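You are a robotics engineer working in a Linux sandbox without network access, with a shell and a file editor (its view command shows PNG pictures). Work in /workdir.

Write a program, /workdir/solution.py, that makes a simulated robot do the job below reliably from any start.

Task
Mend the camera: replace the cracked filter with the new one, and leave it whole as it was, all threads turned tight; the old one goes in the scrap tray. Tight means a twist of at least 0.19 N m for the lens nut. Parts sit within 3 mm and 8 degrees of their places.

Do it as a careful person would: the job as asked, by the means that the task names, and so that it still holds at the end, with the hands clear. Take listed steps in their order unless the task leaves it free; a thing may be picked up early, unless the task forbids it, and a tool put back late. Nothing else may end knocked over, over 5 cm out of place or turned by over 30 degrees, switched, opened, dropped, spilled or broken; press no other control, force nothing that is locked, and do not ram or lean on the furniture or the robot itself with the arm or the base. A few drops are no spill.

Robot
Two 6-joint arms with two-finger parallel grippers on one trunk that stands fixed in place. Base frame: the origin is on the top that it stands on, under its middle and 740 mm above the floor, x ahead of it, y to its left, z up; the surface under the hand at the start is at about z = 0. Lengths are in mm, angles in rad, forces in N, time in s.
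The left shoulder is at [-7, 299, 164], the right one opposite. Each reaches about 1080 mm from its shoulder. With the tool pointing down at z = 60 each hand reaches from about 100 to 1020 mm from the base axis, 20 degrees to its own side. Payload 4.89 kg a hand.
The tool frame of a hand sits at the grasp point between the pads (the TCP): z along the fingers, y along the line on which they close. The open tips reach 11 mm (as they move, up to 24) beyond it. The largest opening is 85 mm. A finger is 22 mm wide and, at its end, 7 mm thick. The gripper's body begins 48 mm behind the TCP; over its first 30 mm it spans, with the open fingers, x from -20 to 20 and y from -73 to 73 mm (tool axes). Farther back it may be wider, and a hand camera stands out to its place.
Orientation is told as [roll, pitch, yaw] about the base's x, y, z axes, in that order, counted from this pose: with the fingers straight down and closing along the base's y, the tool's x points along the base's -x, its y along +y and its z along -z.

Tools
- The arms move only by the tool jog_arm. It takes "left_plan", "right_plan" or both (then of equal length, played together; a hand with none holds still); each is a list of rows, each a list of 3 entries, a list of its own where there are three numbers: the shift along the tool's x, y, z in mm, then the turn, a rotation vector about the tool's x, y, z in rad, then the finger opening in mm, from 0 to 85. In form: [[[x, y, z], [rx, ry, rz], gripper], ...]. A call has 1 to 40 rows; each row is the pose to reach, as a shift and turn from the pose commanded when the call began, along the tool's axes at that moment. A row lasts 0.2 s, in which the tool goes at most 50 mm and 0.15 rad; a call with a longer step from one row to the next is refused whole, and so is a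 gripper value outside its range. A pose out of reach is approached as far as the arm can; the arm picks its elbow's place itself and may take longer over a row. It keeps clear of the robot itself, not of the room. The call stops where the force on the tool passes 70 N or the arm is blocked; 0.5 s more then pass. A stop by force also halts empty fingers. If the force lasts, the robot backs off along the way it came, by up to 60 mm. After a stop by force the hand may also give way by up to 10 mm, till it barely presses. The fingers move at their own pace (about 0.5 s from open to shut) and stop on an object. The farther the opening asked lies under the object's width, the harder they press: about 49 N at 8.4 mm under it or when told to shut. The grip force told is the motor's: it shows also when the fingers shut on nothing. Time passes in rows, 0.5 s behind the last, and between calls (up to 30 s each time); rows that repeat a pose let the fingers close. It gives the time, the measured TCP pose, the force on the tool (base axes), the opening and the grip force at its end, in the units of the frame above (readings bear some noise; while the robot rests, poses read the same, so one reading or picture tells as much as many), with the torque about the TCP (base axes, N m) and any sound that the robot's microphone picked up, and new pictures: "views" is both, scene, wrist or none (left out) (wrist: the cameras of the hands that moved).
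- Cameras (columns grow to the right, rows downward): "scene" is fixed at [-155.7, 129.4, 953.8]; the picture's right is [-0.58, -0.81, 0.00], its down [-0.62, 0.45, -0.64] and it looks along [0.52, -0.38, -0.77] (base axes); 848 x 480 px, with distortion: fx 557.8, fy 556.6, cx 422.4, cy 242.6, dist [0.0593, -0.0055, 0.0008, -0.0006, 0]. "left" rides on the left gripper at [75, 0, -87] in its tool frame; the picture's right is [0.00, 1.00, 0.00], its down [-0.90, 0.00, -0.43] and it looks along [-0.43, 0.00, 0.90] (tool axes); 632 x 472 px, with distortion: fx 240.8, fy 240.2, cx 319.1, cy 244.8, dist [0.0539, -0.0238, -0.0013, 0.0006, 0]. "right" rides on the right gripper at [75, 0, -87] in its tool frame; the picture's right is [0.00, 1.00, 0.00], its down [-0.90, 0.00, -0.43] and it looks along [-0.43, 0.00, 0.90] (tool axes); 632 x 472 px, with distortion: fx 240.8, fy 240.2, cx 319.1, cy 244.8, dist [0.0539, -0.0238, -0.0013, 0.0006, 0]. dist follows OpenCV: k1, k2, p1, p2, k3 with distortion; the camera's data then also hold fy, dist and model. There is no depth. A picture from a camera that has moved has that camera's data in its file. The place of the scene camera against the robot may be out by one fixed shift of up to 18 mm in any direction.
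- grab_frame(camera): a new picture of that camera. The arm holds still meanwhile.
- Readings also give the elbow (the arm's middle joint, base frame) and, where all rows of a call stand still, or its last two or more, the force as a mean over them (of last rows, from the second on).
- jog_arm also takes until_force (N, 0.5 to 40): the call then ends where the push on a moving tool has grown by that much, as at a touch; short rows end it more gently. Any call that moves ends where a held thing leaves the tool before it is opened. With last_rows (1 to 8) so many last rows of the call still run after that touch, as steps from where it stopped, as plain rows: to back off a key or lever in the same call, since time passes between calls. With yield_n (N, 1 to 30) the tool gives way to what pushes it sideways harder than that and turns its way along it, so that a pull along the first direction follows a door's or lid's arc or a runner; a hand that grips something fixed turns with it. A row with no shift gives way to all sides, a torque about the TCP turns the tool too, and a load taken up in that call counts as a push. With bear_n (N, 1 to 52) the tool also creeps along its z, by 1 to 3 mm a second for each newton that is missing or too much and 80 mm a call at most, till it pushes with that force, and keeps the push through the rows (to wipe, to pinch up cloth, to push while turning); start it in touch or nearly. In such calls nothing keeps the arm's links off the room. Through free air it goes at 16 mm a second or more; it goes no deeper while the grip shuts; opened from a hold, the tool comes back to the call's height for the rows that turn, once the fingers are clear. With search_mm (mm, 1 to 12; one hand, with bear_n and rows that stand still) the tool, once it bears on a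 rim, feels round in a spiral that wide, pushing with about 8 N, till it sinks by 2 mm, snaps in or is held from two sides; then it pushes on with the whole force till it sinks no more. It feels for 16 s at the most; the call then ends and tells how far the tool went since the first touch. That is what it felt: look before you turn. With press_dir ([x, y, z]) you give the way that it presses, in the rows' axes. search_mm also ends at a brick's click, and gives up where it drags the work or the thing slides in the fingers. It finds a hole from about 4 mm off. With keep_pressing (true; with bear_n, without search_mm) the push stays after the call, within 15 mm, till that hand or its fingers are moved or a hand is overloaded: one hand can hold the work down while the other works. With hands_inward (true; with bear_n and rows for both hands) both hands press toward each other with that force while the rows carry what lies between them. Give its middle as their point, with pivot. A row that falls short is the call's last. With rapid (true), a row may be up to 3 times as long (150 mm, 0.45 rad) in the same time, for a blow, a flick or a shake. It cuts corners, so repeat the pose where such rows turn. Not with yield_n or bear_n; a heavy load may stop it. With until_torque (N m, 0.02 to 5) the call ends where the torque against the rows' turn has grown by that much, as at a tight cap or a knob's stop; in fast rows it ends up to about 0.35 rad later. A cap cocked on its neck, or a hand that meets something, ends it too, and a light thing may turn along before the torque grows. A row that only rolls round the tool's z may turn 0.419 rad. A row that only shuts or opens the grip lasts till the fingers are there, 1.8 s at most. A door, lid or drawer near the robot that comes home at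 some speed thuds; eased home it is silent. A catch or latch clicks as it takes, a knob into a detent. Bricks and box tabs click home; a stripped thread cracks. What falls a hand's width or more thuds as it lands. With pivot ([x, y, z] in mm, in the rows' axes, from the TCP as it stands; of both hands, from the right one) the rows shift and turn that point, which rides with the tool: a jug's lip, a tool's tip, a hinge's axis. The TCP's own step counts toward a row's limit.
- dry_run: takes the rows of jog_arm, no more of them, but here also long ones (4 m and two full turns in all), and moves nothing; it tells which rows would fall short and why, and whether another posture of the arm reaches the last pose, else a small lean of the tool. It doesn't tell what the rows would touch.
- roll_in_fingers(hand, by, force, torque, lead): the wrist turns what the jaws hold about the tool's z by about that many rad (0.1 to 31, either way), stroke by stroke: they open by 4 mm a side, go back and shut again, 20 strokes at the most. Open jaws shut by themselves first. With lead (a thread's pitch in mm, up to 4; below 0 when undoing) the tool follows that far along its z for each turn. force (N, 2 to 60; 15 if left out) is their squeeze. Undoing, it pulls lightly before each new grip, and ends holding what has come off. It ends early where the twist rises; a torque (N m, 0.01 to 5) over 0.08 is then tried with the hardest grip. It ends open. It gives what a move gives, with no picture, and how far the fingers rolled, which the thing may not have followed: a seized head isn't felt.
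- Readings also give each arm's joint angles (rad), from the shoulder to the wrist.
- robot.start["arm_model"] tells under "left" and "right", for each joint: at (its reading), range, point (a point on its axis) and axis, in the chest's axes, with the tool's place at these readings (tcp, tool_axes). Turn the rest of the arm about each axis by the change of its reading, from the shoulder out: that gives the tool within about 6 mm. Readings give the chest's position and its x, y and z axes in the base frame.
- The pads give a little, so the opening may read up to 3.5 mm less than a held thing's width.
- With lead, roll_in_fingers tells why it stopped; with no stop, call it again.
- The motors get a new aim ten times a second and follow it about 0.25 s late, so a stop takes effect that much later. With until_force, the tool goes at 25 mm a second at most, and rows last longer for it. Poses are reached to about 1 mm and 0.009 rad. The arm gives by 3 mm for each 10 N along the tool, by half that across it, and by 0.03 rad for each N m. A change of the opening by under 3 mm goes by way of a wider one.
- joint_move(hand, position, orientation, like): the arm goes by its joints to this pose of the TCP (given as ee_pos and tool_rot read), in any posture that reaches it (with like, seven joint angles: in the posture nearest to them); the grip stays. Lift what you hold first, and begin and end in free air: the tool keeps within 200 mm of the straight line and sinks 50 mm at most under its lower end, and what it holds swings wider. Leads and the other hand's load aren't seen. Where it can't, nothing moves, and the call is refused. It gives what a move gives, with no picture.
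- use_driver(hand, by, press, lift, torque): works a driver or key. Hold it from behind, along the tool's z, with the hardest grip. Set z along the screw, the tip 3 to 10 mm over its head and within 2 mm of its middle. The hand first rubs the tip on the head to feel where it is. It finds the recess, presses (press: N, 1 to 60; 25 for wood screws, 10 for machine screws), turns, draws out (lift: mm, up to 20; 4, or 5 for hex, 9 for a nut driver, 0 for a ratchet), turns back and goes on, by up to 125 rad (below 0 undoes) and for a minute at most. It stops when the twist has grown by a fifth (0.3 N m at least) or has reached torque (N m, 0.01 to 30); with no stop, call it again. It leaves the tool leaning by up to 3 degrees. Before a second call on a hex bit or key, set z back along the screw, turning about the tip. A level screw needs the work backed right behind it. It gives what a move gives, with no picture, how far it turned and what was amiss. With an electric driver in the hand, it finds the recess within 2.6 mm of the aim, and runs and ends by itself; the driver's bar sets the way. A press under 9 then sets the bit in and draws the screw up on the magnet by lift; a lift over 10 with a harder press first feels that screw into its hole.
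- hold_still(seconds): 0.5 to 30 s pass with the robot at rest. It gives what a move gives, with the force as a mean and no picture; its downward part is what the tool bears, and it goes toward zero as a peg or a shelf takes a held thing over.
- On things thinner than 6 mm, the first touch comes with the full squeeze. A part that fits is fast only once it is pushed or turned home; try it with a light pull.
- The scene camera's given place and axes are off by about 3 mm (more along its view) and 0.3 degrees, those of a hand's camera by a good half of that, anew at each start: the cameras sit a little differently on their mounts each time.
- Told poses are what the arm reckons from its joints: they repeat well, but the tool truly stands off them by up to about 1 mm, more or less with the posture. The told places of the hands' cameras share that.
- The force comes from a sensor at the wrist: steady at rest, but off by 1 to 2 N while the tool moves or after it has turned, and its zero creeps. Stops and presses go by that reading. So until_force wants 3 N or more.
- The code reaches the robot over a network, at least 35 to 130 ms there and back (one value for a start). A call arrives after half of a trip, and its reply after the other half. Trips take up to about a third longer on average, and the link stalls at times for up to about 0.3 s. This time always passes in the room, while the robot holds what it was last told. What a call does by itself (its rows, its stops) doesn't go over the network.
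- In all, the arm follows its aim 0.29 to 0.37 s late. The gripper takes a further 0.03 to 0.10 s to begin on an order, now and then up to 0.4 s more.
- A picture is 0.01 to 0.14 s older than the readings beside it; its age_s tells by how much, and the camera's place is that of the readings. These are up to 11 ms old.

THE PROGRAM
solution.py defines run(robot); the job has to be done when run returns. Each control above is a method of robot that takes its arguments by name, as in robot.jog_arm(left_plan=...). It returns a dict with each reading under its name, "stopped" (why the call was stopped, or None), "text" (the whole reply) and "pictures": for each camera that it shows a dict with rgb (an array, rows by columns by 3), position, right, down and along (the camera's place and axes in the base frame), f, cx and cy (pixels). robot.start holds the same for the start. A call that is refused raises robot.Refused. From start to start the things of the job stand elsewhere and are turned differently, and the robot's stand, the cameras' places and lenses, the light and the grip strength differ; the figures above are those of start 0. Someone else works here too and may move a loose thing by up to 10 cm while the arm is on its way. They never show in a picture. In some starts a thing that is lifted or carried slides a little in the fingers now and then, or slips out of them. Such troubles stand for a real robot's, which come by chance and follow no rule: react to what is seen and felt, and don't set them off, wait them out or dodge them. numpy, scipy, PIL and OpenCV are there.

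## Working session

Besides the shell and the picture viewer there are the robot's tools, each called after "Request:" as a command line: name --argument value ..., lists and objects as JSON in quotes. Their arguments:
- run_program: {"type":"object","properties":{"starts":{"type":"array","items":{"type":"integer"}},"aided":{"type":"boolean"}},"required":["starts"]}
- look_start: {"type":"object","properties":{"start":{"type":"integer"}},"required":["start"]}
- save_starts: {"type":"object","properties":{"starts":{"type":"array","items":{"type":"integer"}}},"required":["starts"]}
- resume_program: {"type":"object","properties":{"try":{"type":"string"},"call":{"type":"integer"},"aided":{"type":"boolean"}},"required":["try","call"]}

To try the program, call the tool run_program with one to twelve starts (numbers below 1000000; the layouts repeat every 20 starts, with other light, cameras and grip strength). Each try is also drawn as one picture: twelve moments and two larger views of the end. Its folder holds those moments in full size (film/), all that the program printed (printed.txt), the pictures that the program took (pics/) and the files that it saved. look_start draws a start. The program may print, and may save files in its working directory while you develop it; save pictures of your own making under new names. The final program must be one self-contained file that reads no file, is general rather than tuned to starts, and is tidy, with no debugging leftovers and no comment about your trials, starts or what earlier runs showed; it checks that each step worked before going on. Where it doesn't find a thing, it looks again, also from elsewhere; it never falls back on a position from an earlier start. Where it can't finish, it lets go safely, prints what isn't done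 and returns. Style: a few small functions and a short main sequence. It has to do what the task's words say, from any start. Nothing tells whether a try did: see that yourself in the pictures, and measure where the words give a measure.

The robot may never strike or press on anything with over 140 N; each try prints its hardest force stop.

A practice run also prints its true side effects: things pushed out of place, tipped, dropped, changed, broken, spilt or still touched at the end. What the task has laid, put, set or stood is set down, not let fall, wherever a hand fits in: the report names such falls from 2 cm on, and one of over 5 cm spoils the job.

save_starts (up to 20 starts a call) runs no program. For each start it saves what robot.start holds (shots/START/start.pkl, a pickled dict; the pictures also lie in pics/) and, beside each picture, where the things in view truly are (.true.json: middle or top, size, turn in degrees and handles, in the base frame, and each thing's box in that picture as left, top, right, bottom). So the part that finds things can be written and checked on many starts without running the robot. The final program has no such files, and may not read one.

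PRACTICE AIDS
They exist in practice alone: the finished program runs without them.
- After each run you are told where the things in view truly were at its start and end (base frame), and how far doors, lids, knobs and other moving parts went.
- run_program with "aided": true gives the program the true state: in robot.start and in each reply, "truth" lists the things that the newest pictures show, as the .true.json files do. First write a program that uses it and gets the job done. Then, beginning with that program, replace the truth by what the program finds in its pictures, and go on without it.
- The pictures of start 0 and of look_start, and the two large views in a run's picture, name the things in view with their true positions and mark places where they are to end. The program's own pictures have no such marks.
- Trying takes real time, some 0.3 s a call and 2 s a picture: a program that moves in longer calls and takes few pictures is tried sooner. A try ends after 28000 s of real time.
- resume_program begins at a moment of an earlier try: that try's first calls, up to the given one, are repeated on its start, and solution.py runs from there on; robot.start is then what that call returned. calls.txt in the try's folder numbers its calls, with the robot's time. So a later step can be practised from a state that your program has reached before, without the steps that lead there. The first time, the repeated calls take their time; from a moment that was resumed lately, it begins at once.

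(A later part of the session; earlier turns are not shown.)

```bash
cd /workdir && ls && cat mk.sh && wc -l src/*.py && cat src/p0_head.py src/p1_vision.py
```

```text
__pycache__
dev
dump.py
mk.sh
pics
runs
shots
solution.py
src
src_old
start0
#!/bin/bash
cd /workdir; cat src/p0_head.py src/p1_vision.py src/p2_hand.py src/p3_job.py "$@" > solution.py; python3 -m py_compile solution.py && wc -l solution.py
  108 src/p0_head.py
  282 src/p1_vision.py
  298 src/p2_hand.py
  328 src/p3_job.py
 1016 total
"""Mend the camera: swap its cracked filter for the new one and screw it together again.

Lengths are in mm and angles in rad, in the robot's base frame. A pose is [x, y, z, yaw];
that of a part is told at the middle of its foot.
"""
from dataclasses import dataclass
from itertools import product

import cv2
import numpy as np
from scipy import ndimage
from scipy.optimize import least_squares
from scipy.spatial.transform import Rotation

# The things of the job; the long side of each lies along its own y.
FOOT_SIZE, BODY_SIZE, STUD_SIZE = (100, 190, 8), (66, 146, 58), (12, 12, 94)
NUT_SIZE, FILTER_SIZE = (26, 26, 15), (34, 34, 14)
PLATE_SIZE, BARREL_SIZE = (52, 138, 21), (36, 36, 59)
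BORE_RADIUS, NUT_FACE_RADIUS, GLASS_RADIUS = 3.2, 12.6, 13.2
STUD_OFFSET, FILTER_Z, BLOCK_Z, NUT_Z = 56, 58, 59, 80
THREAD_LENGTH, THREAD_PITCH = 6, 1.0
FALLEN_BARREL_Z, FALLEN_BARREL_DIP = 19, np.radians(12)
TRAY_SIZE, TRAY_WALL = (90, 110, 22), 4
LEAFLET_WIDTH, LEAFLET_LENGTH, LEAFLET_LEAN = 420, 297, np.radians(27)

# Twists in N m; the job asks for 0.19.
TIGHTENING_TWIST, PROOF_TWIST, UNDOING_TWIST = 0.3, 0.26, 0.8

# The robot: its trunk as (place, size), and each arm's way to where it waits.
TRUNK = [((0, 0), (84, 84, 80)), ((0, 0), (50, 104, 32)), ((-17, 0), (166, 50, 114)), ((-70, 0), (90, 24, 900))]
SHOULDER_SIZE, SHOULDER_KEEP_OFF = (136, 136, 240), 225
WAY_ASIDE = {
    "left": [(370, 330, 390, 0), (380, 560, 390, 0.5), (200, 770, 380, 1.2), (-100, 770, 380, 2),
             (-390, 640, 380, 2.6)],
    "right": [(370, -330, 390, 0), (380, -560, 390, -0.5), (230, -760, 380, -1.2), (-150, -850, 380, -2.1)],
}
TOOL_DOWN = np.diag([-1.0, 1.0, -1.0])
HIGH_Z, DETOUR_X, MEETING_Y = 390, 190, 60
EASY_YAW = -1.2  # about the middle of the left wrist's range at the camera
LEEWAY = 10  # how far the hand's generous spheres may overlap things while it feels its way to a grip
APPROACH_GAP, RELEASE_GAP, SQUEEZE = 14, 10, 8.5


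class Trouble(Exception):
    """A step has not worked."""


class WrongHand(Trouble):
    """A step needs the other hand."""


# ---------------------------------------------------------------- geometry

def wrap(angle, period=2 * np.pi):
    return (angle + period / 2) % period - period / 2


def turn(yaw, pitch=0.0, tilt=0.0):
    return Rotation.from_euler("yzx", [pitch, yaw, tilt]).as_matrix()


def apart(a, b):
    """Distance between two places as seen from above."""
    return float(np.hypot(a[0] - b[0], a[1] - b[1]))


def shifted(pose, by):
    """The pose shifted along its own axes."""
    return np.r_[pose[:3] + turn(pose[3]) @ by, pose[3]]


def raised(pose, by):
    return shifted(pose, [0, 0, by])


def at_height(pose, z):
    return raised(pose, z - pose[2])


def level_grid(centre, z, reach, step):
    """Points of a level square round a place; rows run along x and columns along y."""
    steps = np.arange(-int(reach / step), int(reach / step) + 1) * step
    x, y = np.meshgrid(centre[0] + steps, centre[1] + steps, indexing="ij")
    return np.stack([x, y, np.full(x.shape, float(z))], -1)


@dataclass
class Box:
    centre: np.ndarray
    axes: np.ndarray
    half: np.ndarray

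    @staticmethod
    def standing(pose, size):
        return Box(raised(pose, size[2] / 2)[:3], turn(pose[3]), np.array(size) / 2)

    def distance(self, points):
        """Signed distance of points from the box."""
        over = np.abs((points - self.centre) @ self.axes) - self.half
        return np.linalg.norm(np.maximum(over, 0), axis=-1) + np.minimum(over.max(-1), 0)

    def entry(self, start, end):
        """The share of a straight way that lies before the box; 1 if the way is free."""
        along = (end - start) @ self.axes + 1e-9
        into, out = np.sort(((self.centre - start) @ self.axes + [self.half, -self.half]) / along, axis=0)
        return into.max() if 0 < into.max() < min(out.min(), 1) else 1.0


# ---------------------------------------------------------------- seeing

class View:
    """A hand camera's picture with its geometry, and the cues that the finders use."""

    def __init__(self, picture, tcp, tool_axes, opening, mount):
        self.lens, self.tcp, self.tool_axes, self.opening = picture, tcp, tool_axes, opening
        self.remount(mount)
        rgb = cv2.GaussianBlur(np.asarray(picture["rgb"], np.float32), (0, 0), 0.7) + 6
        white = np.median(rgb[rgb.min(2) >= np.percentile(rgb.min(2), 70)], axis=0)
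        red, green, blue = np.moveaxis(rgb / white, 2, 0)
        self.grey = (red + green + blue) / 3
        self.teal = np.maximum(green - red - np.abs(green - blue), 0)
        self.red = (red - np.maximum(green, blue)) / self.grey
        self.blue = (blue - np.maximum(red, green)) / self.grey

    def remount(self, mount):
        """Place the camera by its position and rotation vector in the tool's frame."""
        self.eye = self.tcp + self.tool_axes @ mount[:3]
        self.axes = self.tool_axes @ Rotation.from_rotvec(mount[3:]).as_matrix()

    def pixels(self, points):
        x, y, z = np.moveaxis((points - self.eye) @ self.axes, -1, 0)
        x, y = x / np.maximum(z, 5), y / np.maximum(z, 5)
        k1, k2, p1, p2, k3 = self.lens["dist"]
        r2 = np.minimum(x * x + y * y, 3)
        gain = 1 + r2 * (k1 + r2 * (k2 + r2 * k3)) + np.clip(2 * (p1 * y + p2 * x), -0.1, 0.1)
        return np.stack([self.lens["cx"] + self.lens["f"] * (x * gain + p2 * r2),
                         self.lens["cy"] + self.lens["fy"] * (y * gain + p1 * r2)], -1)

    def rays(self, pixels):
        lens = self.lens
        matrix = np.array([[lens["f"], 0, lens["cx"]], [0, lens["fy"], lens["cy"]], [0, 0, 1]])
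        flat = cv2.undistortPoints(pixels, matrix, np.array(lens["dist"], float))
        return np.c_[flat[:, 0], np.ones(len(flat))] @ self.axes.T

    def pixel_size(self, pose):
        return np.linalg.norm(pose[:3] - self.eye) / self.lens["f"]

    def sample(self, cue, points):
        """The cue's values at a two-dimensional array of points."""
        where = self.pixels(points).astype(np.float32)
        return cv2.remap(cue, where, None, cv2.INTER_LINEAR, borderMode=cv2.BORDER_REPLICATE)

    def shows(self, points):
        """Which points lie in the picture, ahead of the fingers or between them."""
        gap = [[13, -self.opening / 2, 22], [13, self.opening / 2, 22], [20, 0, -40]]
        (left, tips), (right, _), (_, palm) = self.pixels(self.tcp + gap @ self.tool_axes.T).astype(int)
        mask = np.zeros_like(self.grey)
        mask[2:tips, 2:-2] = mask[tips:palm, left:right] = 1
        return self.sample(mask, points) > 0.99


@dataclass
class Outline:
    """Edge points of a part, with outward normals and the cue that changes across them."""
    points: np.ndarray
    normals: np.ndarray
    cue: str
    rises: int  # 1 if the cue rises outward, -1 if it falls, 0 if it may do either
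    far_side_only: bool = False

    @staticmethod
    def circle(radius, z, cue, rises):
        angles = np.linspace(0, 2 * np.pi, 60, endpoint=False)
        normals = np.c_[np.cos(angles), np.sin(angles), 0 * angles]
        return Outline(normals * radius + [0, 0, z], normals, cue, rises)

    @staticmethod
    def dark_ends(size):
        x, y, z = size[0] / 2, size[1] / 2, size[2]
        sides = [[s * x, t, z, s, 0, 0] for s in (1, -1) for t in np.arange(2 - y, y - 1) if abs(t) > y - 18]
        ends = [[t, s * y, z, 0, s, 0] for s in (1, -1) for t in np.arange(3 - x, x - 2, 2)]
        return Outline(*np.hsplit(np.array(sides + ends), 2), "grey", 1, far_side_only=True)

    def offsets(self, view, pose, reach):
        """How far out each edge point really shows, how clearly, and how the pose would move it."""
        arms, normals = self.points @ turn(pose[3]).T, self.normals @ turn(pose[3]).T
        sights = pose[:3] + arms - view.eye
        away = np.sum(sights * normals, 1)
        steps = np.arange(-reach, reach, view.pixel_size(pose) / 5)
        profiles = view.sample(getattr(view, self.cue), pose[:3] + arms[:, None] + steps[:, None] * normals[:, None])
        if self.cue == "grey":
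            profiles /= profiles.mean(1, keepdims=True)
        slopes = 5 * ndimage.gaussian_filter1d(profiles, 3, axis=1, order=1, mode="nearest")
        slopes = slopes * self.rises if self.rises else np.abs(slopes)
        clearness = np.clip(slopes.max(1) / 0.022, 0, 1) ** 2
        effect = np.c_[normals[:, :2], -away / sights[:, 2], np.cross(arms, normals)[:, 2]]
        used = (away > 0) | (not self.far_side_only)
        return steps[slopes.argmax(1)][used], clearness[used], effect[used]

    def fit(self, view, pose, reach, free=(1, 1, 0, 1)):
        """Lay the outline on the picture's edges. Gives the pose, and the share of it that fits."""
        pose, pixel = np.array(pose, float), view.pixel_size(pose)
        stiffness = np.diag(np.where(free, 0.01, 1e12))
        for tolerance in np.geomspace(reach, 0.8 * pixel, 6):
            offsets, clearness, effect = self.offsets(view, pose, tolerance + 2 * pixel)
            weighted = effect.T * clearness / (1 + (offsets / tolerance) ** 2) ** 2
            change = np.linalg.solve(weighted @ effect + stiffness, weighted @ offsets)
            pose += change
        return pose, np.mean(clearness * (np.abs(offsets - effect @ change) < 0.3 + 0.6 * pixel))


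BORE = Outline.circle(BORE_RADIUS, NUT_SIZE[2], "grey", 1)
NUT_FACE = Outline.circle(NUT_FACE_RADIUS, NUT_SIZE[2], "grey", 0)
GLASS = Outline.circle(GLASS_RADIUS, FILTER_SIZE[2], "teal", -1)
PLATE = Outline.dark_ends(PLATE_SIZE)


def ring(inner, outer):
    radius = np.linalg.norm(level_grid((0, 0), 0, outer, 1), axis=-1)
    return ((radius >= inner) & (radius <= outer)).astype(np.uint8)


def mean_under(image, mask):
    return cv2.filter2D(image, -1, mask / mask.sum())


def peaks(score, grid, least, spacing):
    """Points of the grid where the score has a high enough peak, the best first."""
    tops = (score == ndimage.maximum_filter(score, spacing)) & (score > least)
    return grid[tops][np.argsort(-score[tops])][:20]


def find_nuts(view, around, reach):
    """Nuts with their foot as high as `around`: a dark bore in an even face."""
    grid = level_grid(around, around[2] + NUT_SIZE[2], reach + 12, 1.0)
    grey = view.sample(view.grey, grid)
    score = 1 - mean_under(cv2.erode(grey, None), ring(0, 3.5)) / cv2.erode(cv2.blur(grey, (3, 3)), ring(6, 9))
    fits = [BORE.fit(view, [x, y, around[2], 0], 1.2) for x, y, _ in peaks(score * view.shows(grid), grid, 0.2, 9)]
    return [pose for pose, share in fits if share > 0.7 and NUT_FACE.fit(view, pose, 1.2)[1] > 0.48]


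def is_upside_down(view, pose):
    """Whether a nut shows its collar in place of an even face."""
    face = view.sample(view.grey, level_grid(pose, pose[2] + NUT_SIZE[2], 10, 1.0))[ring(5.5, 10) > 0]
    return face.std() > 0.14 * face.mean()


def find_filters(view, around, reach):
    """Filters with their foot as high as `around`: a teal disc of the right size."""
    grid = level_grid(around, around[2] + FILTER_SIZE[2], reach + 20, 2.0)
    teal = np.minimum(view.sample(view.teal, grid), 0.3)
    score = mean_under(teal, ring(0, 6.5)) - 2 * mean_under(teal, ring(8.5, 10))
    fits = [GLASS.fit(view, [x, y, around[2], 0], 3) for x, y, _ in peaks(score * view.shows(grid), grid, 0.07, 13)]
    return [pose for pose, share in fits if share > 0.55]


def is_cracked(view, pose):
    """Whether thin, pale lines stand out of a filter's glass."""
    grey = view.sample(view.grey, level_grid(pose, pose[2] + FILTER_SIZE[2], 10, 0.5))
    lines = cv2.morphologyEx(grey, cv2.MORPH_TOPHAT, ring(0, 4)) / grey
    return np.percentile(lines[ring(0, 20) > 0], 90) > 0.09


def find_dark_oblongs(view, around, reach, size):
    """Rough poses of dark boxes on a lighter ground, the best first."""
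    grid, kernel = level_grid(around, around[2] + size[2], reach + 90, 3.0), level_grid((0, 0), 1, 105, 3.0)
    grey, shown = view.sample(view.grey, grid), view.shows(grid)
    ground = cv2.blur(cv2.morphologyEx(grey, cv2.MORPH_CLOSE, np.ones((41, 41), np.uint8)), (21, 21))
    dark = np.clip(3.2 - 4 * grey / ground, 0, 1)
    yaws, scores = np.radians(np.arange(-90, 90, 5)), []
    for yaw in yaws:
        outside = Box.standing([0, 0, 0, yaw], size).distance(kernel)
        scores.append(mean_under(dark * shown, outside < 0) - mean_under(dark, (outside > 5) & (outside < 22)))
    grid[..., 2] = yaws[np.argmax(scores, 0)]
    return [np.array([x, y, around[2], yaw]) for x, y, yaw in peaks(np.max(scores, 0), grid, 0.3, 25)]


def find_blocks(view, around, reach):
    """Lens blocks with their foot as high as `around`, by the outline of the plate."""
    rough = [PLATE.fit(view, pose, 10)[0] for pose in find_dark_oblongs(view, around, reach, PLATE_SIZE)]
    fits = [PLATE.fit(view, pose, 3) for pose in [around] + rough]
    return [np.r_[pose[:3], around[3] + wrap(pose[3] - around[3], np.pi)] for pose, share in fits if share > 0.7]


def find_discs_on_edge(view, around, reach):
    """Nuts or filters that stand on their rim: spots that are darker than all round them."""
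    grid = level_grid(around, around[2] + 12, reach + 30, 2.0)
    grey = cv2.blur(view.sample(view.grey, grid), (3, 3))
    score = 1 - mean_under(grey, ring(0, 6)) / cv2.erode(grey, ring(14, 15))
    return [np.array([x, y, around[2], 0]) for x, y, _ in peaks(score * view.shows(grid), grid, 0.1, 13)]


def find_blocks_on_edge(view, around, reach):
    """Lens blocks that lie on their side: poses under the barrel, with x toward the plate."""
    for pose in find_dark_oblongs(view, around, reach, (20, PLATE_SIZE[1], PLATE_SIZE[0] / 2)):
        sides = [shifted(pose + [0, 0, 0, yaw], [-30, 0, 0]) for yaw in (0, np.pi)]
        yield min(sides, key=lambda side: view.sample(view.grey, level_grid(side, FALLEN_BARREL_Z, 8, 2.0)).mean())


def find_trays(view, around, reach):
    """The red tray, if all of it is in view."""
    grid = level_grid(around, around[2] + TRAY_SIZE[2] - TRAY_WALL, reach + 80, 2.0)
    red = ndimage.binary_opening((view.sample(view.red, grid) > 0.3) & view.shows(grid), iterations=2)
    labels, count = ndimage.label(red)
    frames = [cv2.minAreaRect(grid[labels == label + 1][:, :2].astype(np.float32)) for label in range(count)]
    return [np.array([x, y, around[2], np.radians(angle + 90 * (a > b))])
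            for (x, y), (a, b), angle in frames if np.abs(np.sort([a, b]) - TRAY_SIZE[:2]).max() < 16]


def find_cameras(view, around, reach):
    """Rough poses of the whole camera: a dark box with blue sides."""
    return [pose for pose in find_dark_oblongs(view, around, reach, BODY_SIZE)
            if np.mean(view.sample(view.blue, level_grid(pose, BODY_SIZE[2], 80, 2.0)) > 0.2) > 0.02]


def agreed(poses):
    """The pose that most of the sightings agree on; None if fewer than three do."""
    alike = max(([other for other in poses if apart(other, pose) < 20] for pose in poses), key=len, default=[])
    if len(alike) < 3:
        return None
    return np.r_[np.median(alike, axis=0)[:3], np.angle(sum(np.exp(1j * pose[3]) for pose in alike))]


def matched_points(first, second):
    """Points in space of the corners that show in two views taken a little apart."""
    images = [np.clip(view.grey * 160, 0, 255).astype(np.uint8) for view in (first, second)]
    corners = cv2.goodFeaturesToTrack(images[0], 700, 0.01, 4)
    moved, tracked, _ = cv2.calcOpticalFlowPyrLK(*images, corners, None, winSize=(13, 13), maxLevel=4)
    a, b = first.rays(corners), second.rays(moved)
    across, base = np.cross(a, b), second.eye - first.eye
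    size = np.maximum(np.linalg.norm(across, axis=1), 1e-6)
    points = first.eye + a * (np.sum(np.cross(base, b) * across, 1) / size ** 2)[:, None]
    return points[(tracked[:, 0] == 1) & (np.abs(across @ base) / size < 2)]


def find_leaflets(views):
    """The leaning leaflet as a box behind its printed face, from a row of views."""
    points = np.vstack([matched_points(a, b) for a, b in zip(views, views[1:]) if apart(a.eye, b.eye) < 100])
    points = points[(points[:, 2] > 15) & (points[:, 2] < LEAFLET_LENGTH)]
    face = []
    for yaw in np.radians(np.arange(-60, 60)):
        local = points @ turn(yaw, LEAFLET_LEAN)
        near = np.abs(local[:, 0, None] - local[::5, 0]) < 5
        if near.size and near.sum(0).max() > len(face):
            face, axes = local[near[:, near.sum(0).argmax()]], turn(yaw, LEAFLET_LEAN)
    if len(face) < 80:
        return []
    across, depth = np.sort(face[:, 1]), np.median(face[:, 0])
    ends = np.searchsorted(across, across + LEAFLET_WIDTH)
    first = np.argmax(ends - np.arange(len(across)))
    right, left = across[first], across[ends[first] - 1]
    centre = [depth + 27, (left + right) / 2, depth * np.tan(LEAFLET_LEAN) + LEAFLET_LENGTH / 2]
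    return [Box(axes @ centre, axes, np.array([30, LEAFLET_WIDTH + 10 - (left - right) / 2, LEAFLET_LENGTH / 2]))]


def find_bare_table(views, around):
    """Rows of [x, y, radius]: how far the table is bare round each of many places."""
    grid = level_grid(around, 0, 420, 4.0)
    bare = np.zeros(grid.shape[:2], bool)
    for view in views:
        grey = view.sample(cv2.blur(view.grey, (3, 3)), grid)
        labels, _ = ndimage.label((cv2.dilate(grey, None) < 1.12 * cv2.erode(grey, None)) & view.shows(grid))
        bare |= labels == np.bincount(labels[labels > 0]).argmax()
    grid[..., 2] = 4.0 * ndimage.distance_transform_edt(bare)
    return grid[::3, ::3].reshape(-1, 3)


def stud_pose(camera, side, z):
    return shifted(camera, [0, side * STUD_OFFSET, z])


def calibrate(views, camera, mount):
    """From turned views of both nuts: where the camera stands and how the hand's own is mounted."""
    seen = [(view, side, view.pixels(raised(NUT_FACE.fit(view, nut, 1.2)[0], NUT_SIZE[2])[:3]))
            for view, side in product(views, (1, -1))
            for nut in find_nuts(view, stud_pose(camera, side, NUT_Z), 10)[:1]]

    def misses(change):
        for view in views:
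            view.remount(mount + change[4:])
        pixels = [view.pixels(stud_pose(camera + change[:4], side, NUT_Z + NUT_SIZE[2])[:3]) - pixel
                  for view, side, pixel in seen]
        return np.r_[np.ravel(pixels) / 0.3, change[2] / 0.5, change[4:7] / 3, change[7:] / 0.004]

    best = least_squares(misses, np.zeros(10), x_scale="jac", loss="soft_l1")
    if np.sum(np.abs(best.fun[:2 * len(seen)]) < 3) < 3 * len(views):
        raise Trouble("the nuts do not show where the camera should have them")
    return camera + best.x[:4], mount + best.x[4:]
```

```bash
cd /workdir && cat src/p2_hand.py
```

```text
# ---------------------------------------------------------------- the things and the hands

@dataclass(eq=False)
class Kind:
    """A sort of thing: its boxes, how it is found, and how wide and how high it is gripped."""
    sizes: tuple
    find: object
    outline: Outline = None
    width: float = 0.0
    grip_z: float = 0.0
    find_on_edge: object = None


NUT = Kind((NUT_SIZE,), find_nuts, BORE, NUT_SIZE[0], 26, find_discs_on_edge)
FILTER = Kind((FILTER_SIZE,), find_filters, GLASS, FILTER_SIZE[0], 28.5, find_discs_on_edge)
BLOCK = Kind((PLATE_SIZE, BARREL_SIZE), find_blocks, PLATE, BARREL_SIZE[0], 51, find_blocks_on_edge)
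TRAY = Kind(((*TRAY_SIZE[:2], TRAY_WALL),), find_trays)


@dataclass(eq=False)
class Thing:
    kind: Kind
    pose: np.ndarray  # where it was last known to be
    seat: np.ndarray = None  # its place in the camera
    cracked: bool = False

    def boxes(self):
        boxes = [Box.standing(self.pose, size) for size in self.kind.sizes]
        if self.kind is TRAY:
            x, y, z = TRAY_SIZE
            for side in (0.5, -0.5):
                boxes.append(Box.standing(shifted(self.pose, [side * (x - TRAY_WALL), 0, 0]), (TRAY_WALL, y, z)))
                boxes.append(Box.standing(shifted(self.pose, [0, side * (y - TRAY_WALL), 0]), (x, TRAY_WALL, z)))
        return boxes


class Hand:
    """An arm with its gripper and camera, and the thing that it holds."""

    def __init__(self, robot, side):
        self.robot, self.side, self.reply = robot, side, robot.start
        self.sign = 1 if side == "left" else -1
        self.shoulder = np.add(robot.start["chest position"], robot.start["arm_model"][side]["point"][0])[:2]
        self.opening, self.tilt = 85.0, 0.0  # the tilt is about the base's x
        self.load, self.hang = None, None  # what is held, and its pose as seen from the hand's
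        picture = robot.start["pictures"][side]
        axes = self.axes.T @ np.transpose([picture[name] for name in ("right", "down", "along")])
        self.mount = np.r_[(picture["position"] - self.pose[:3]) @ self.axes, Rotation.from_matrix(axes).as_rotvec()]

    def reads(self, name):
        return self.reply[f"{self.side}_{name}"]

    @property
    def axes(self):
        return Rotation.from_euler("xyz", self.reads("tool_rot")).as_matrix() @ TOOL_DOWN

    @property
    def pose(self):
        """The tool's pose, with a yaw that counts whole turns of the wrist."""
        joints = self.reads("joint angles")
        wound = self.sign * (joints[-1] - joints[0])
        return np.r_[self.reads("ee_pos"), wound + wrap(np.arctan2(-self.axes[0, 1], -self.axes[0, 0]) - wound)]

    def row(self, pose, share=1.0):
        spin = Rotation.from_matrix(self.axes.T @ turn(pose[3], tilt=self.tilt) @ TOOL_DOWN).as_rotvec()
        if spin[2] * (pose[3] - self.pose[3]) > 1:
            spin *= 1 - 2 * np.pi / np.linalg.norm(spin)
        return [(share * (pose[:3] - self.pose[:3]) @ self.axes).tolist(), (share * spin).tolist(), float(self.opening)]

    def reaches(self, way):
        plan = {f"{self.side}_plan": [self.row(pose) for pose in way]}
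        return "every row is in reach" in self.robot.dry_run(**plan)["text"]

    def jog(self, rows, **options):
        self.reply = self.robot.jog_arm(**{f"{self.side}_plan": rows}, **options)
        if self.load:
            self.load.pose = shifted(self.pose, self.hang[:3]) + [0, 0, 0, self.hang[3]]
            if self.reads("gripper_width") < self.load.kind.width - 6:
                self.load = None
                raise Trouble("it slipped out of the fingers")

    def stay(self, rows=1, **options):
        self.jog([[[0, 0, 0], [0, 0, 0], float(self.opening)]] * rows, **options)

    def head_for(self, goal, step=45.0, **options):
        """Move in a straight line, as far as the call goes."""
        length, angle = np.linalg.norm(self.row(goal)[:2], axis=1)
        count = 1 + int(max(min(length / step, 38), angle / 0.14))
        rows = [self.row(goal, (index + 1) / count) for index in range(count)]
        self.jog(rows + rows[-1:], **options)

    def go(self, goal, within=5.0, **options):
        """Move in a straight line, and make sure of arriving."""
        for _ in range(3):
            self.head_for(goal, **options)
            miss = np.linalg.norm((goal - self.pose) * [1, 1, 1, STUD_OFFSET])
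            if miss < within or self.reply["stopped"]:
                break
        if miss > 5:
            raise Trouble("the hand was stopped on its way")

    def creep(self, goal, **options):
        self.go(goal, step=5.0, until_force=9, **options)

    def lift(self):
        self.go(raised(self.pose, 24), step=5.0, until_force=15)

    def offer(self, tilt, yaw):
        """Lean the hand toward the other one and bring it to where they meet."""
        self.tilt, (x, far, z, _) = -self.sign * tilt, WAY_ASIDE[self.side][0]
        self.go([x, far, z, self.sign * yaw])
        self.go([x, self.sign * MEETING_Y, z, self.sign * yaw], within=0.8)

    def look(self):
        self.stay(views="wrist")
        return View(self.reply["pictures"][self.side], self.pose[:3], self.axes, self.reads("gripper_width"), self.mount)

    def set_fingers(self, opening):
        self.opening = opening
        self.stay()

    def hold(self, thing):
        """Shut the fingers on a thing, check its width, and note how it hangs."""
        self.set_fingers(thing.kind.width - SQUEEZE)
        if abs(self.reads("gripper_width") - thing.kind.width) > 3.5:
            self.set_fingers(thing.kind.width + APPROACH_GAP)
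            raise Trouble("it is not between the fingers")
        self.load = thing
        self.note_hang(thing.pose)

    def note_hang(self, load_pose):
        offset = load_pose - self.pose
        askew = wrap(offset[3] + EASY_YAW) - EASY_YAW if self.load.kind is BLOCK else 0
        self.hang = np.r_[offset[:3] @ turn(self.pose[3]), askew]

    def note_slide(self):
        """See how far the load has slid down in the fingers. Tells whether it still hangs true."""
        view, outline = self.look(), self.load.kind.outline
        fits = [outline.fit(view, raised(self.load.pose, -drop), 1.5, free=(0, 0, 1, 0)) for drop in range(0, 16, 3)]
        pose, share = max(fits, key=lambda fit: fit[1])
        if share > 0.45:
            self.note_hang(pose)
        return share > 0.45

    def pose_for(self, load_pose):
        """The hand's pose that puts its load at the given one; the fingers keep a load midway."""
        return shifted(load_pose - [0, 0, 0, self.hang[3]], self.hang[:3] * [-1, 0, -1])

    def release(self):
        width, self.load = self.load.kind.width, None
        self.set_fingers(width + RELEASE_GAP)

    def roll(self, sense, force, torque):
        """Turn a nut along its thread, on (1) or off (-1). Tells whether that came to an end."""
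        self.reply = self.robot.roll_in_fingers(
            hand=self.side, by=31 * sense, lead=THREAD_PITCH * sense, force=force, torque=torque)
        return bool(self.reply["stopped"])

    def spheres(self, poses):
        """Centres and radii of spheres that cover hand, load and wrist, at each of the poses."""
        gap = (self.load.kind.width + APPROACH_GAP if self.load else self.opening) / 2
        finger = [(x, gap + 4, z, 6) for x in (-6, 6) for z in (-17, -6)]
        finger += [(0, gap + 8, 10, 12), (0, gap + 18, 32, 17), (0, gap + 25, 55, 19), (0, 54, 72, 21)]
        balls = [(x, side * y, z, radius) for x, y, z, radius in finger for side in (1, -1)]
        balls += [(0, 0, 70, 28), (0, 0, 110, 42), (0, 0, 170, 48), (0, 0, 242, 60),
                  (-80, 0, 100, 23), (-55, 0, 112, 18), (45, 0, 98, 26)]
        if self.load:
            width, length, _ = self.load.kind.sizes[0]
            balls += [(*shifted(self.hang, [0, end * (length - width), 12])[:3], 0.6 * width) for end in (-0.5, 0, 0.5)]
        x, y, z, radii = np.transpose(balls)
        place = poses[:, :1] + 1j * poses[:, 1:2]
        arm = place - complex(*self.shoulder)
        heading = np.angle(arm) + self.sign * np.arcsin(127 / np.maximum(np.abs(arm), 127))
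        wrist = np.exp(1j * heading) * (-100 + 1j * self.sign * np.array([0, 70, 140]))
        level = place + np.c_[np.exp(1j * poses[:, 3:]) * (x + 1j * y), wrist]
        return np.stack([level.real, level.imag, poses[:, 2:3] + np.r_[z, 242, 242, 242]], -1), np.r_[radii, 60, 60, 65]


# ---------------------------------------------------------------- finding a way

class Bench:
    """What stands where, and which hand is at work."""

    def __init__(self, robot):
        self.left, self.right = Hand(robot, "left"), Hand(robot, "right")
        self.hand, self.idle = self.left, self.right
        self.fixed = [Box.standing([*place, 0, 0], size) for place, size in TRUNK]
        self.fixed += [Box.standing([*hand.shoulder, 0, 0], SHOULDER_SIZE) for hand in (self.left, self.right)]
        self.camera, self.bare_table, self.things = None, None, {}
        self.mishaps = 0  # in the present step; each makes the hand come at things from another side

    def boxes(self, but=None):
        standing = [thing for thing in self.things.values() if thing not in (but, self.hand.load)]
        return self.fixed + [box for thing in standing for box in thing.boxes()]

    def in_sight(self, view, point, but=None):
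        return all(box.entry(view.eye, point[:3]) > 0.97 for box in self.boxes(but))

    def unexplained(self, view, poses, gap, but=None):
        """Those of the poses that are in sight and that far from all known things."""
        return [pose for pose in poses
                if self.in_sight(view, pose, but) and all(box.distance(pose[:3]) > gap for box in self.boxes(but))]

    def ground(self, place, thing):
        """The height at which a thing would rest at this place."""
        if thing.seat is not None and apart(place, thing.seat) < 6:
            return thing.seat[2]
        above, below = at_height(place, HIGH_Z)[:3], at_height(place, 0)[:3]
        return HIGH_Z * (1 - min(box.entry(above, below) for box in self.boxes(thing)))

    def room(self, poses, but=None, hand=None):
        """The least gap between a hand and what stands around, at each of the poses."""
        hand = hand or self.hand
        centres, radii = hand.spheres(poses)
        gaps = [(box.distance(centres) - radii).min(-1) for box in self.boxes(but)]
        return np.min(gaps + [np.linalg.norm(poses[:, :2] - hand.shoulder, axis=1) - SHOULDER_KEEP_OFF], axis=0)

    def route(self, goal, but=None):
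        """Corners of a way that goes up, across at the lowest free height, and down to the goal."""
        start, tight = self.hand.pose, []
        lowest = max(start[2], goal[2])
        ways = [[start, goal], [start, np.r_[DETOUR_X, start[1:]], np.r_[DETOUR_X, goal[1:]], goal]]
        for z, way in product(np.arange(lowest, max(lowest, 330) + 1, 15), ways):
            corners = [at_height(corner, z) for corner in way]
            path = np.vstack([np.linspace(a, b, 40) for a, b in zip(corners, corners[1:])])
            tight.append((20 * min(self.room(path, but).min(), 12) - 0.3 * z - 10 * len(way), corners + [goal]))
        return max(tight, key=lambda option: option[0])[1]

    def travel(self, goal):
        for corner in self.route(goal):
            if not np.allclose(corner, self.hand.pose, rtol=0, atol=[2, 2, 4, 0.02]):
                self.hand.go(corner)

    def roomiest(self, poses, but=None, least=0, plenty=20):
        """Of poses in order of liking, one that has room and is in reach; None if there is none."""
        room = self.room(np.array(poses), but)
        for index in np.argsort(np.arange(len(poses)) - np.minimum(room, plenty), kind="stable"):
            if room[index] > least and self.hand.reaches(self.route(poses[index], but)):
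                return poses[index]
        return None

    def turned(self, pose):
        """The pose at each yaw that suits the hand, in twelfths of a turn, in order of liking."""
        twelfth = np.pi / 6
        steps = np.roll((0, -1, 1, -2, 2, -3, 3, -4, -5, -6, 4, -7), -self.mishaps)
        return [np.r_[pose[:3], wrap(pose[3], twelfth) + self.hand.sign * step * twelfth] for step in steps]

    def free_spot(self):
        """A bare place nearby for the load, with room for this hand and for the left one."""
        hand, (x, y, bare) = self.hand, self.bare_table.T
        nearby = (x > 70) & (x < self.camera[0] + 170) & (abs(y - self.camera[1]) < 315)
        table = self.bare_table[(bare > 20) & nearby & (np.hypot(x - self.left.shoulder[0], y - self.left.shoulder[1]) > 290)]
        places, options = table[:, :2], []
        margin = table[:, 2] - hand.load.kind.sizes[0][1] / 4
        for spot in self.turned(np.zeros(4))[:7]:
            poses = hand.pose_for(spot + [0, 0, 0, hand.hang[3]]) + np.c_[places, np.zeros_like(places)]
            room = np.min([self.room(poses, hand=user) for user in {hand, self.left}] + [margin], axis=0)
            score = 10 * np.minimum(room, 40) - np.linalg.norm(places - hand.pose[:2], axis=1) - 20 * abs(spot[3])
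            options.append((score.max(), np.r_[places[score.argmax()], 0, spot[3] + hand.hang[3]]))
        return max(options, key=lambda option: option[0])[1]

    def hand_over(self):
        """Pass the load to the idle hand, which takes a nut by its other face and a fallen block end on."""
        giver, taker, thing = self.hand, self.idle, self.hand.load
        if thing.kind is BLOCK:
            tilt, grip_z = FALLEN_BARREL_DIP, FALLEN_BARREL_Z
        else:
            tilt, grip_z = np.pi / 2, NUT_SIZE[2] - NUT.grip_z
            giver.note_slide()
        taker.opening = thing.kind.width + APPROACH_GAP + 6
        giver.offer(tilt, np.copysign(np.pi / 2, np.cos(giver.hang[3])))
        taker.offer(np.pi / 2, 0)
        grip = giver.pose[:3] + turn(giver.pose[3], tilt=giver.tilt) @ [giver.hang[0], 0, giver.hang[2] + grip_z]
        taker.creep(np.r_[grip, 0], within=0.8)
        thing.pose = np.r_[raised(taker.pose, -thing.kind.grip_z)[:3], np.pi / 2]
        taker.hold(thing)
        giver.release()

    def part_hands(self):
        """Draw the hands apart, point them down, and send the idle one aside."""
        for hand, way in ((self.hand, WAY_ASIDE[self.hand.side][:1]), (self.idle, WAY_ASIDE[self.idle.side])):
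            if hand.tilt:
                hand.go(np.r_[way[0][:3], hand.pose[3]])
                hand.tilt = 0.0
            for corner in way:
                hand.go(corner)

    def change_hands(self):
        """Fetch the idle arm, pass it any load, and send the other one aside."""
        self.travel(np.array(WAY_ASIDE[self.hand.side][0], float))
        for corner in WAY_ASIDE[self.idle.side][-2::-1]:
            self.idle.go(corner)
        if self.hand.load:
            self.hand_over()
        self.hand, self.idle = self.idle, self.hand
        self.part_hands()
```

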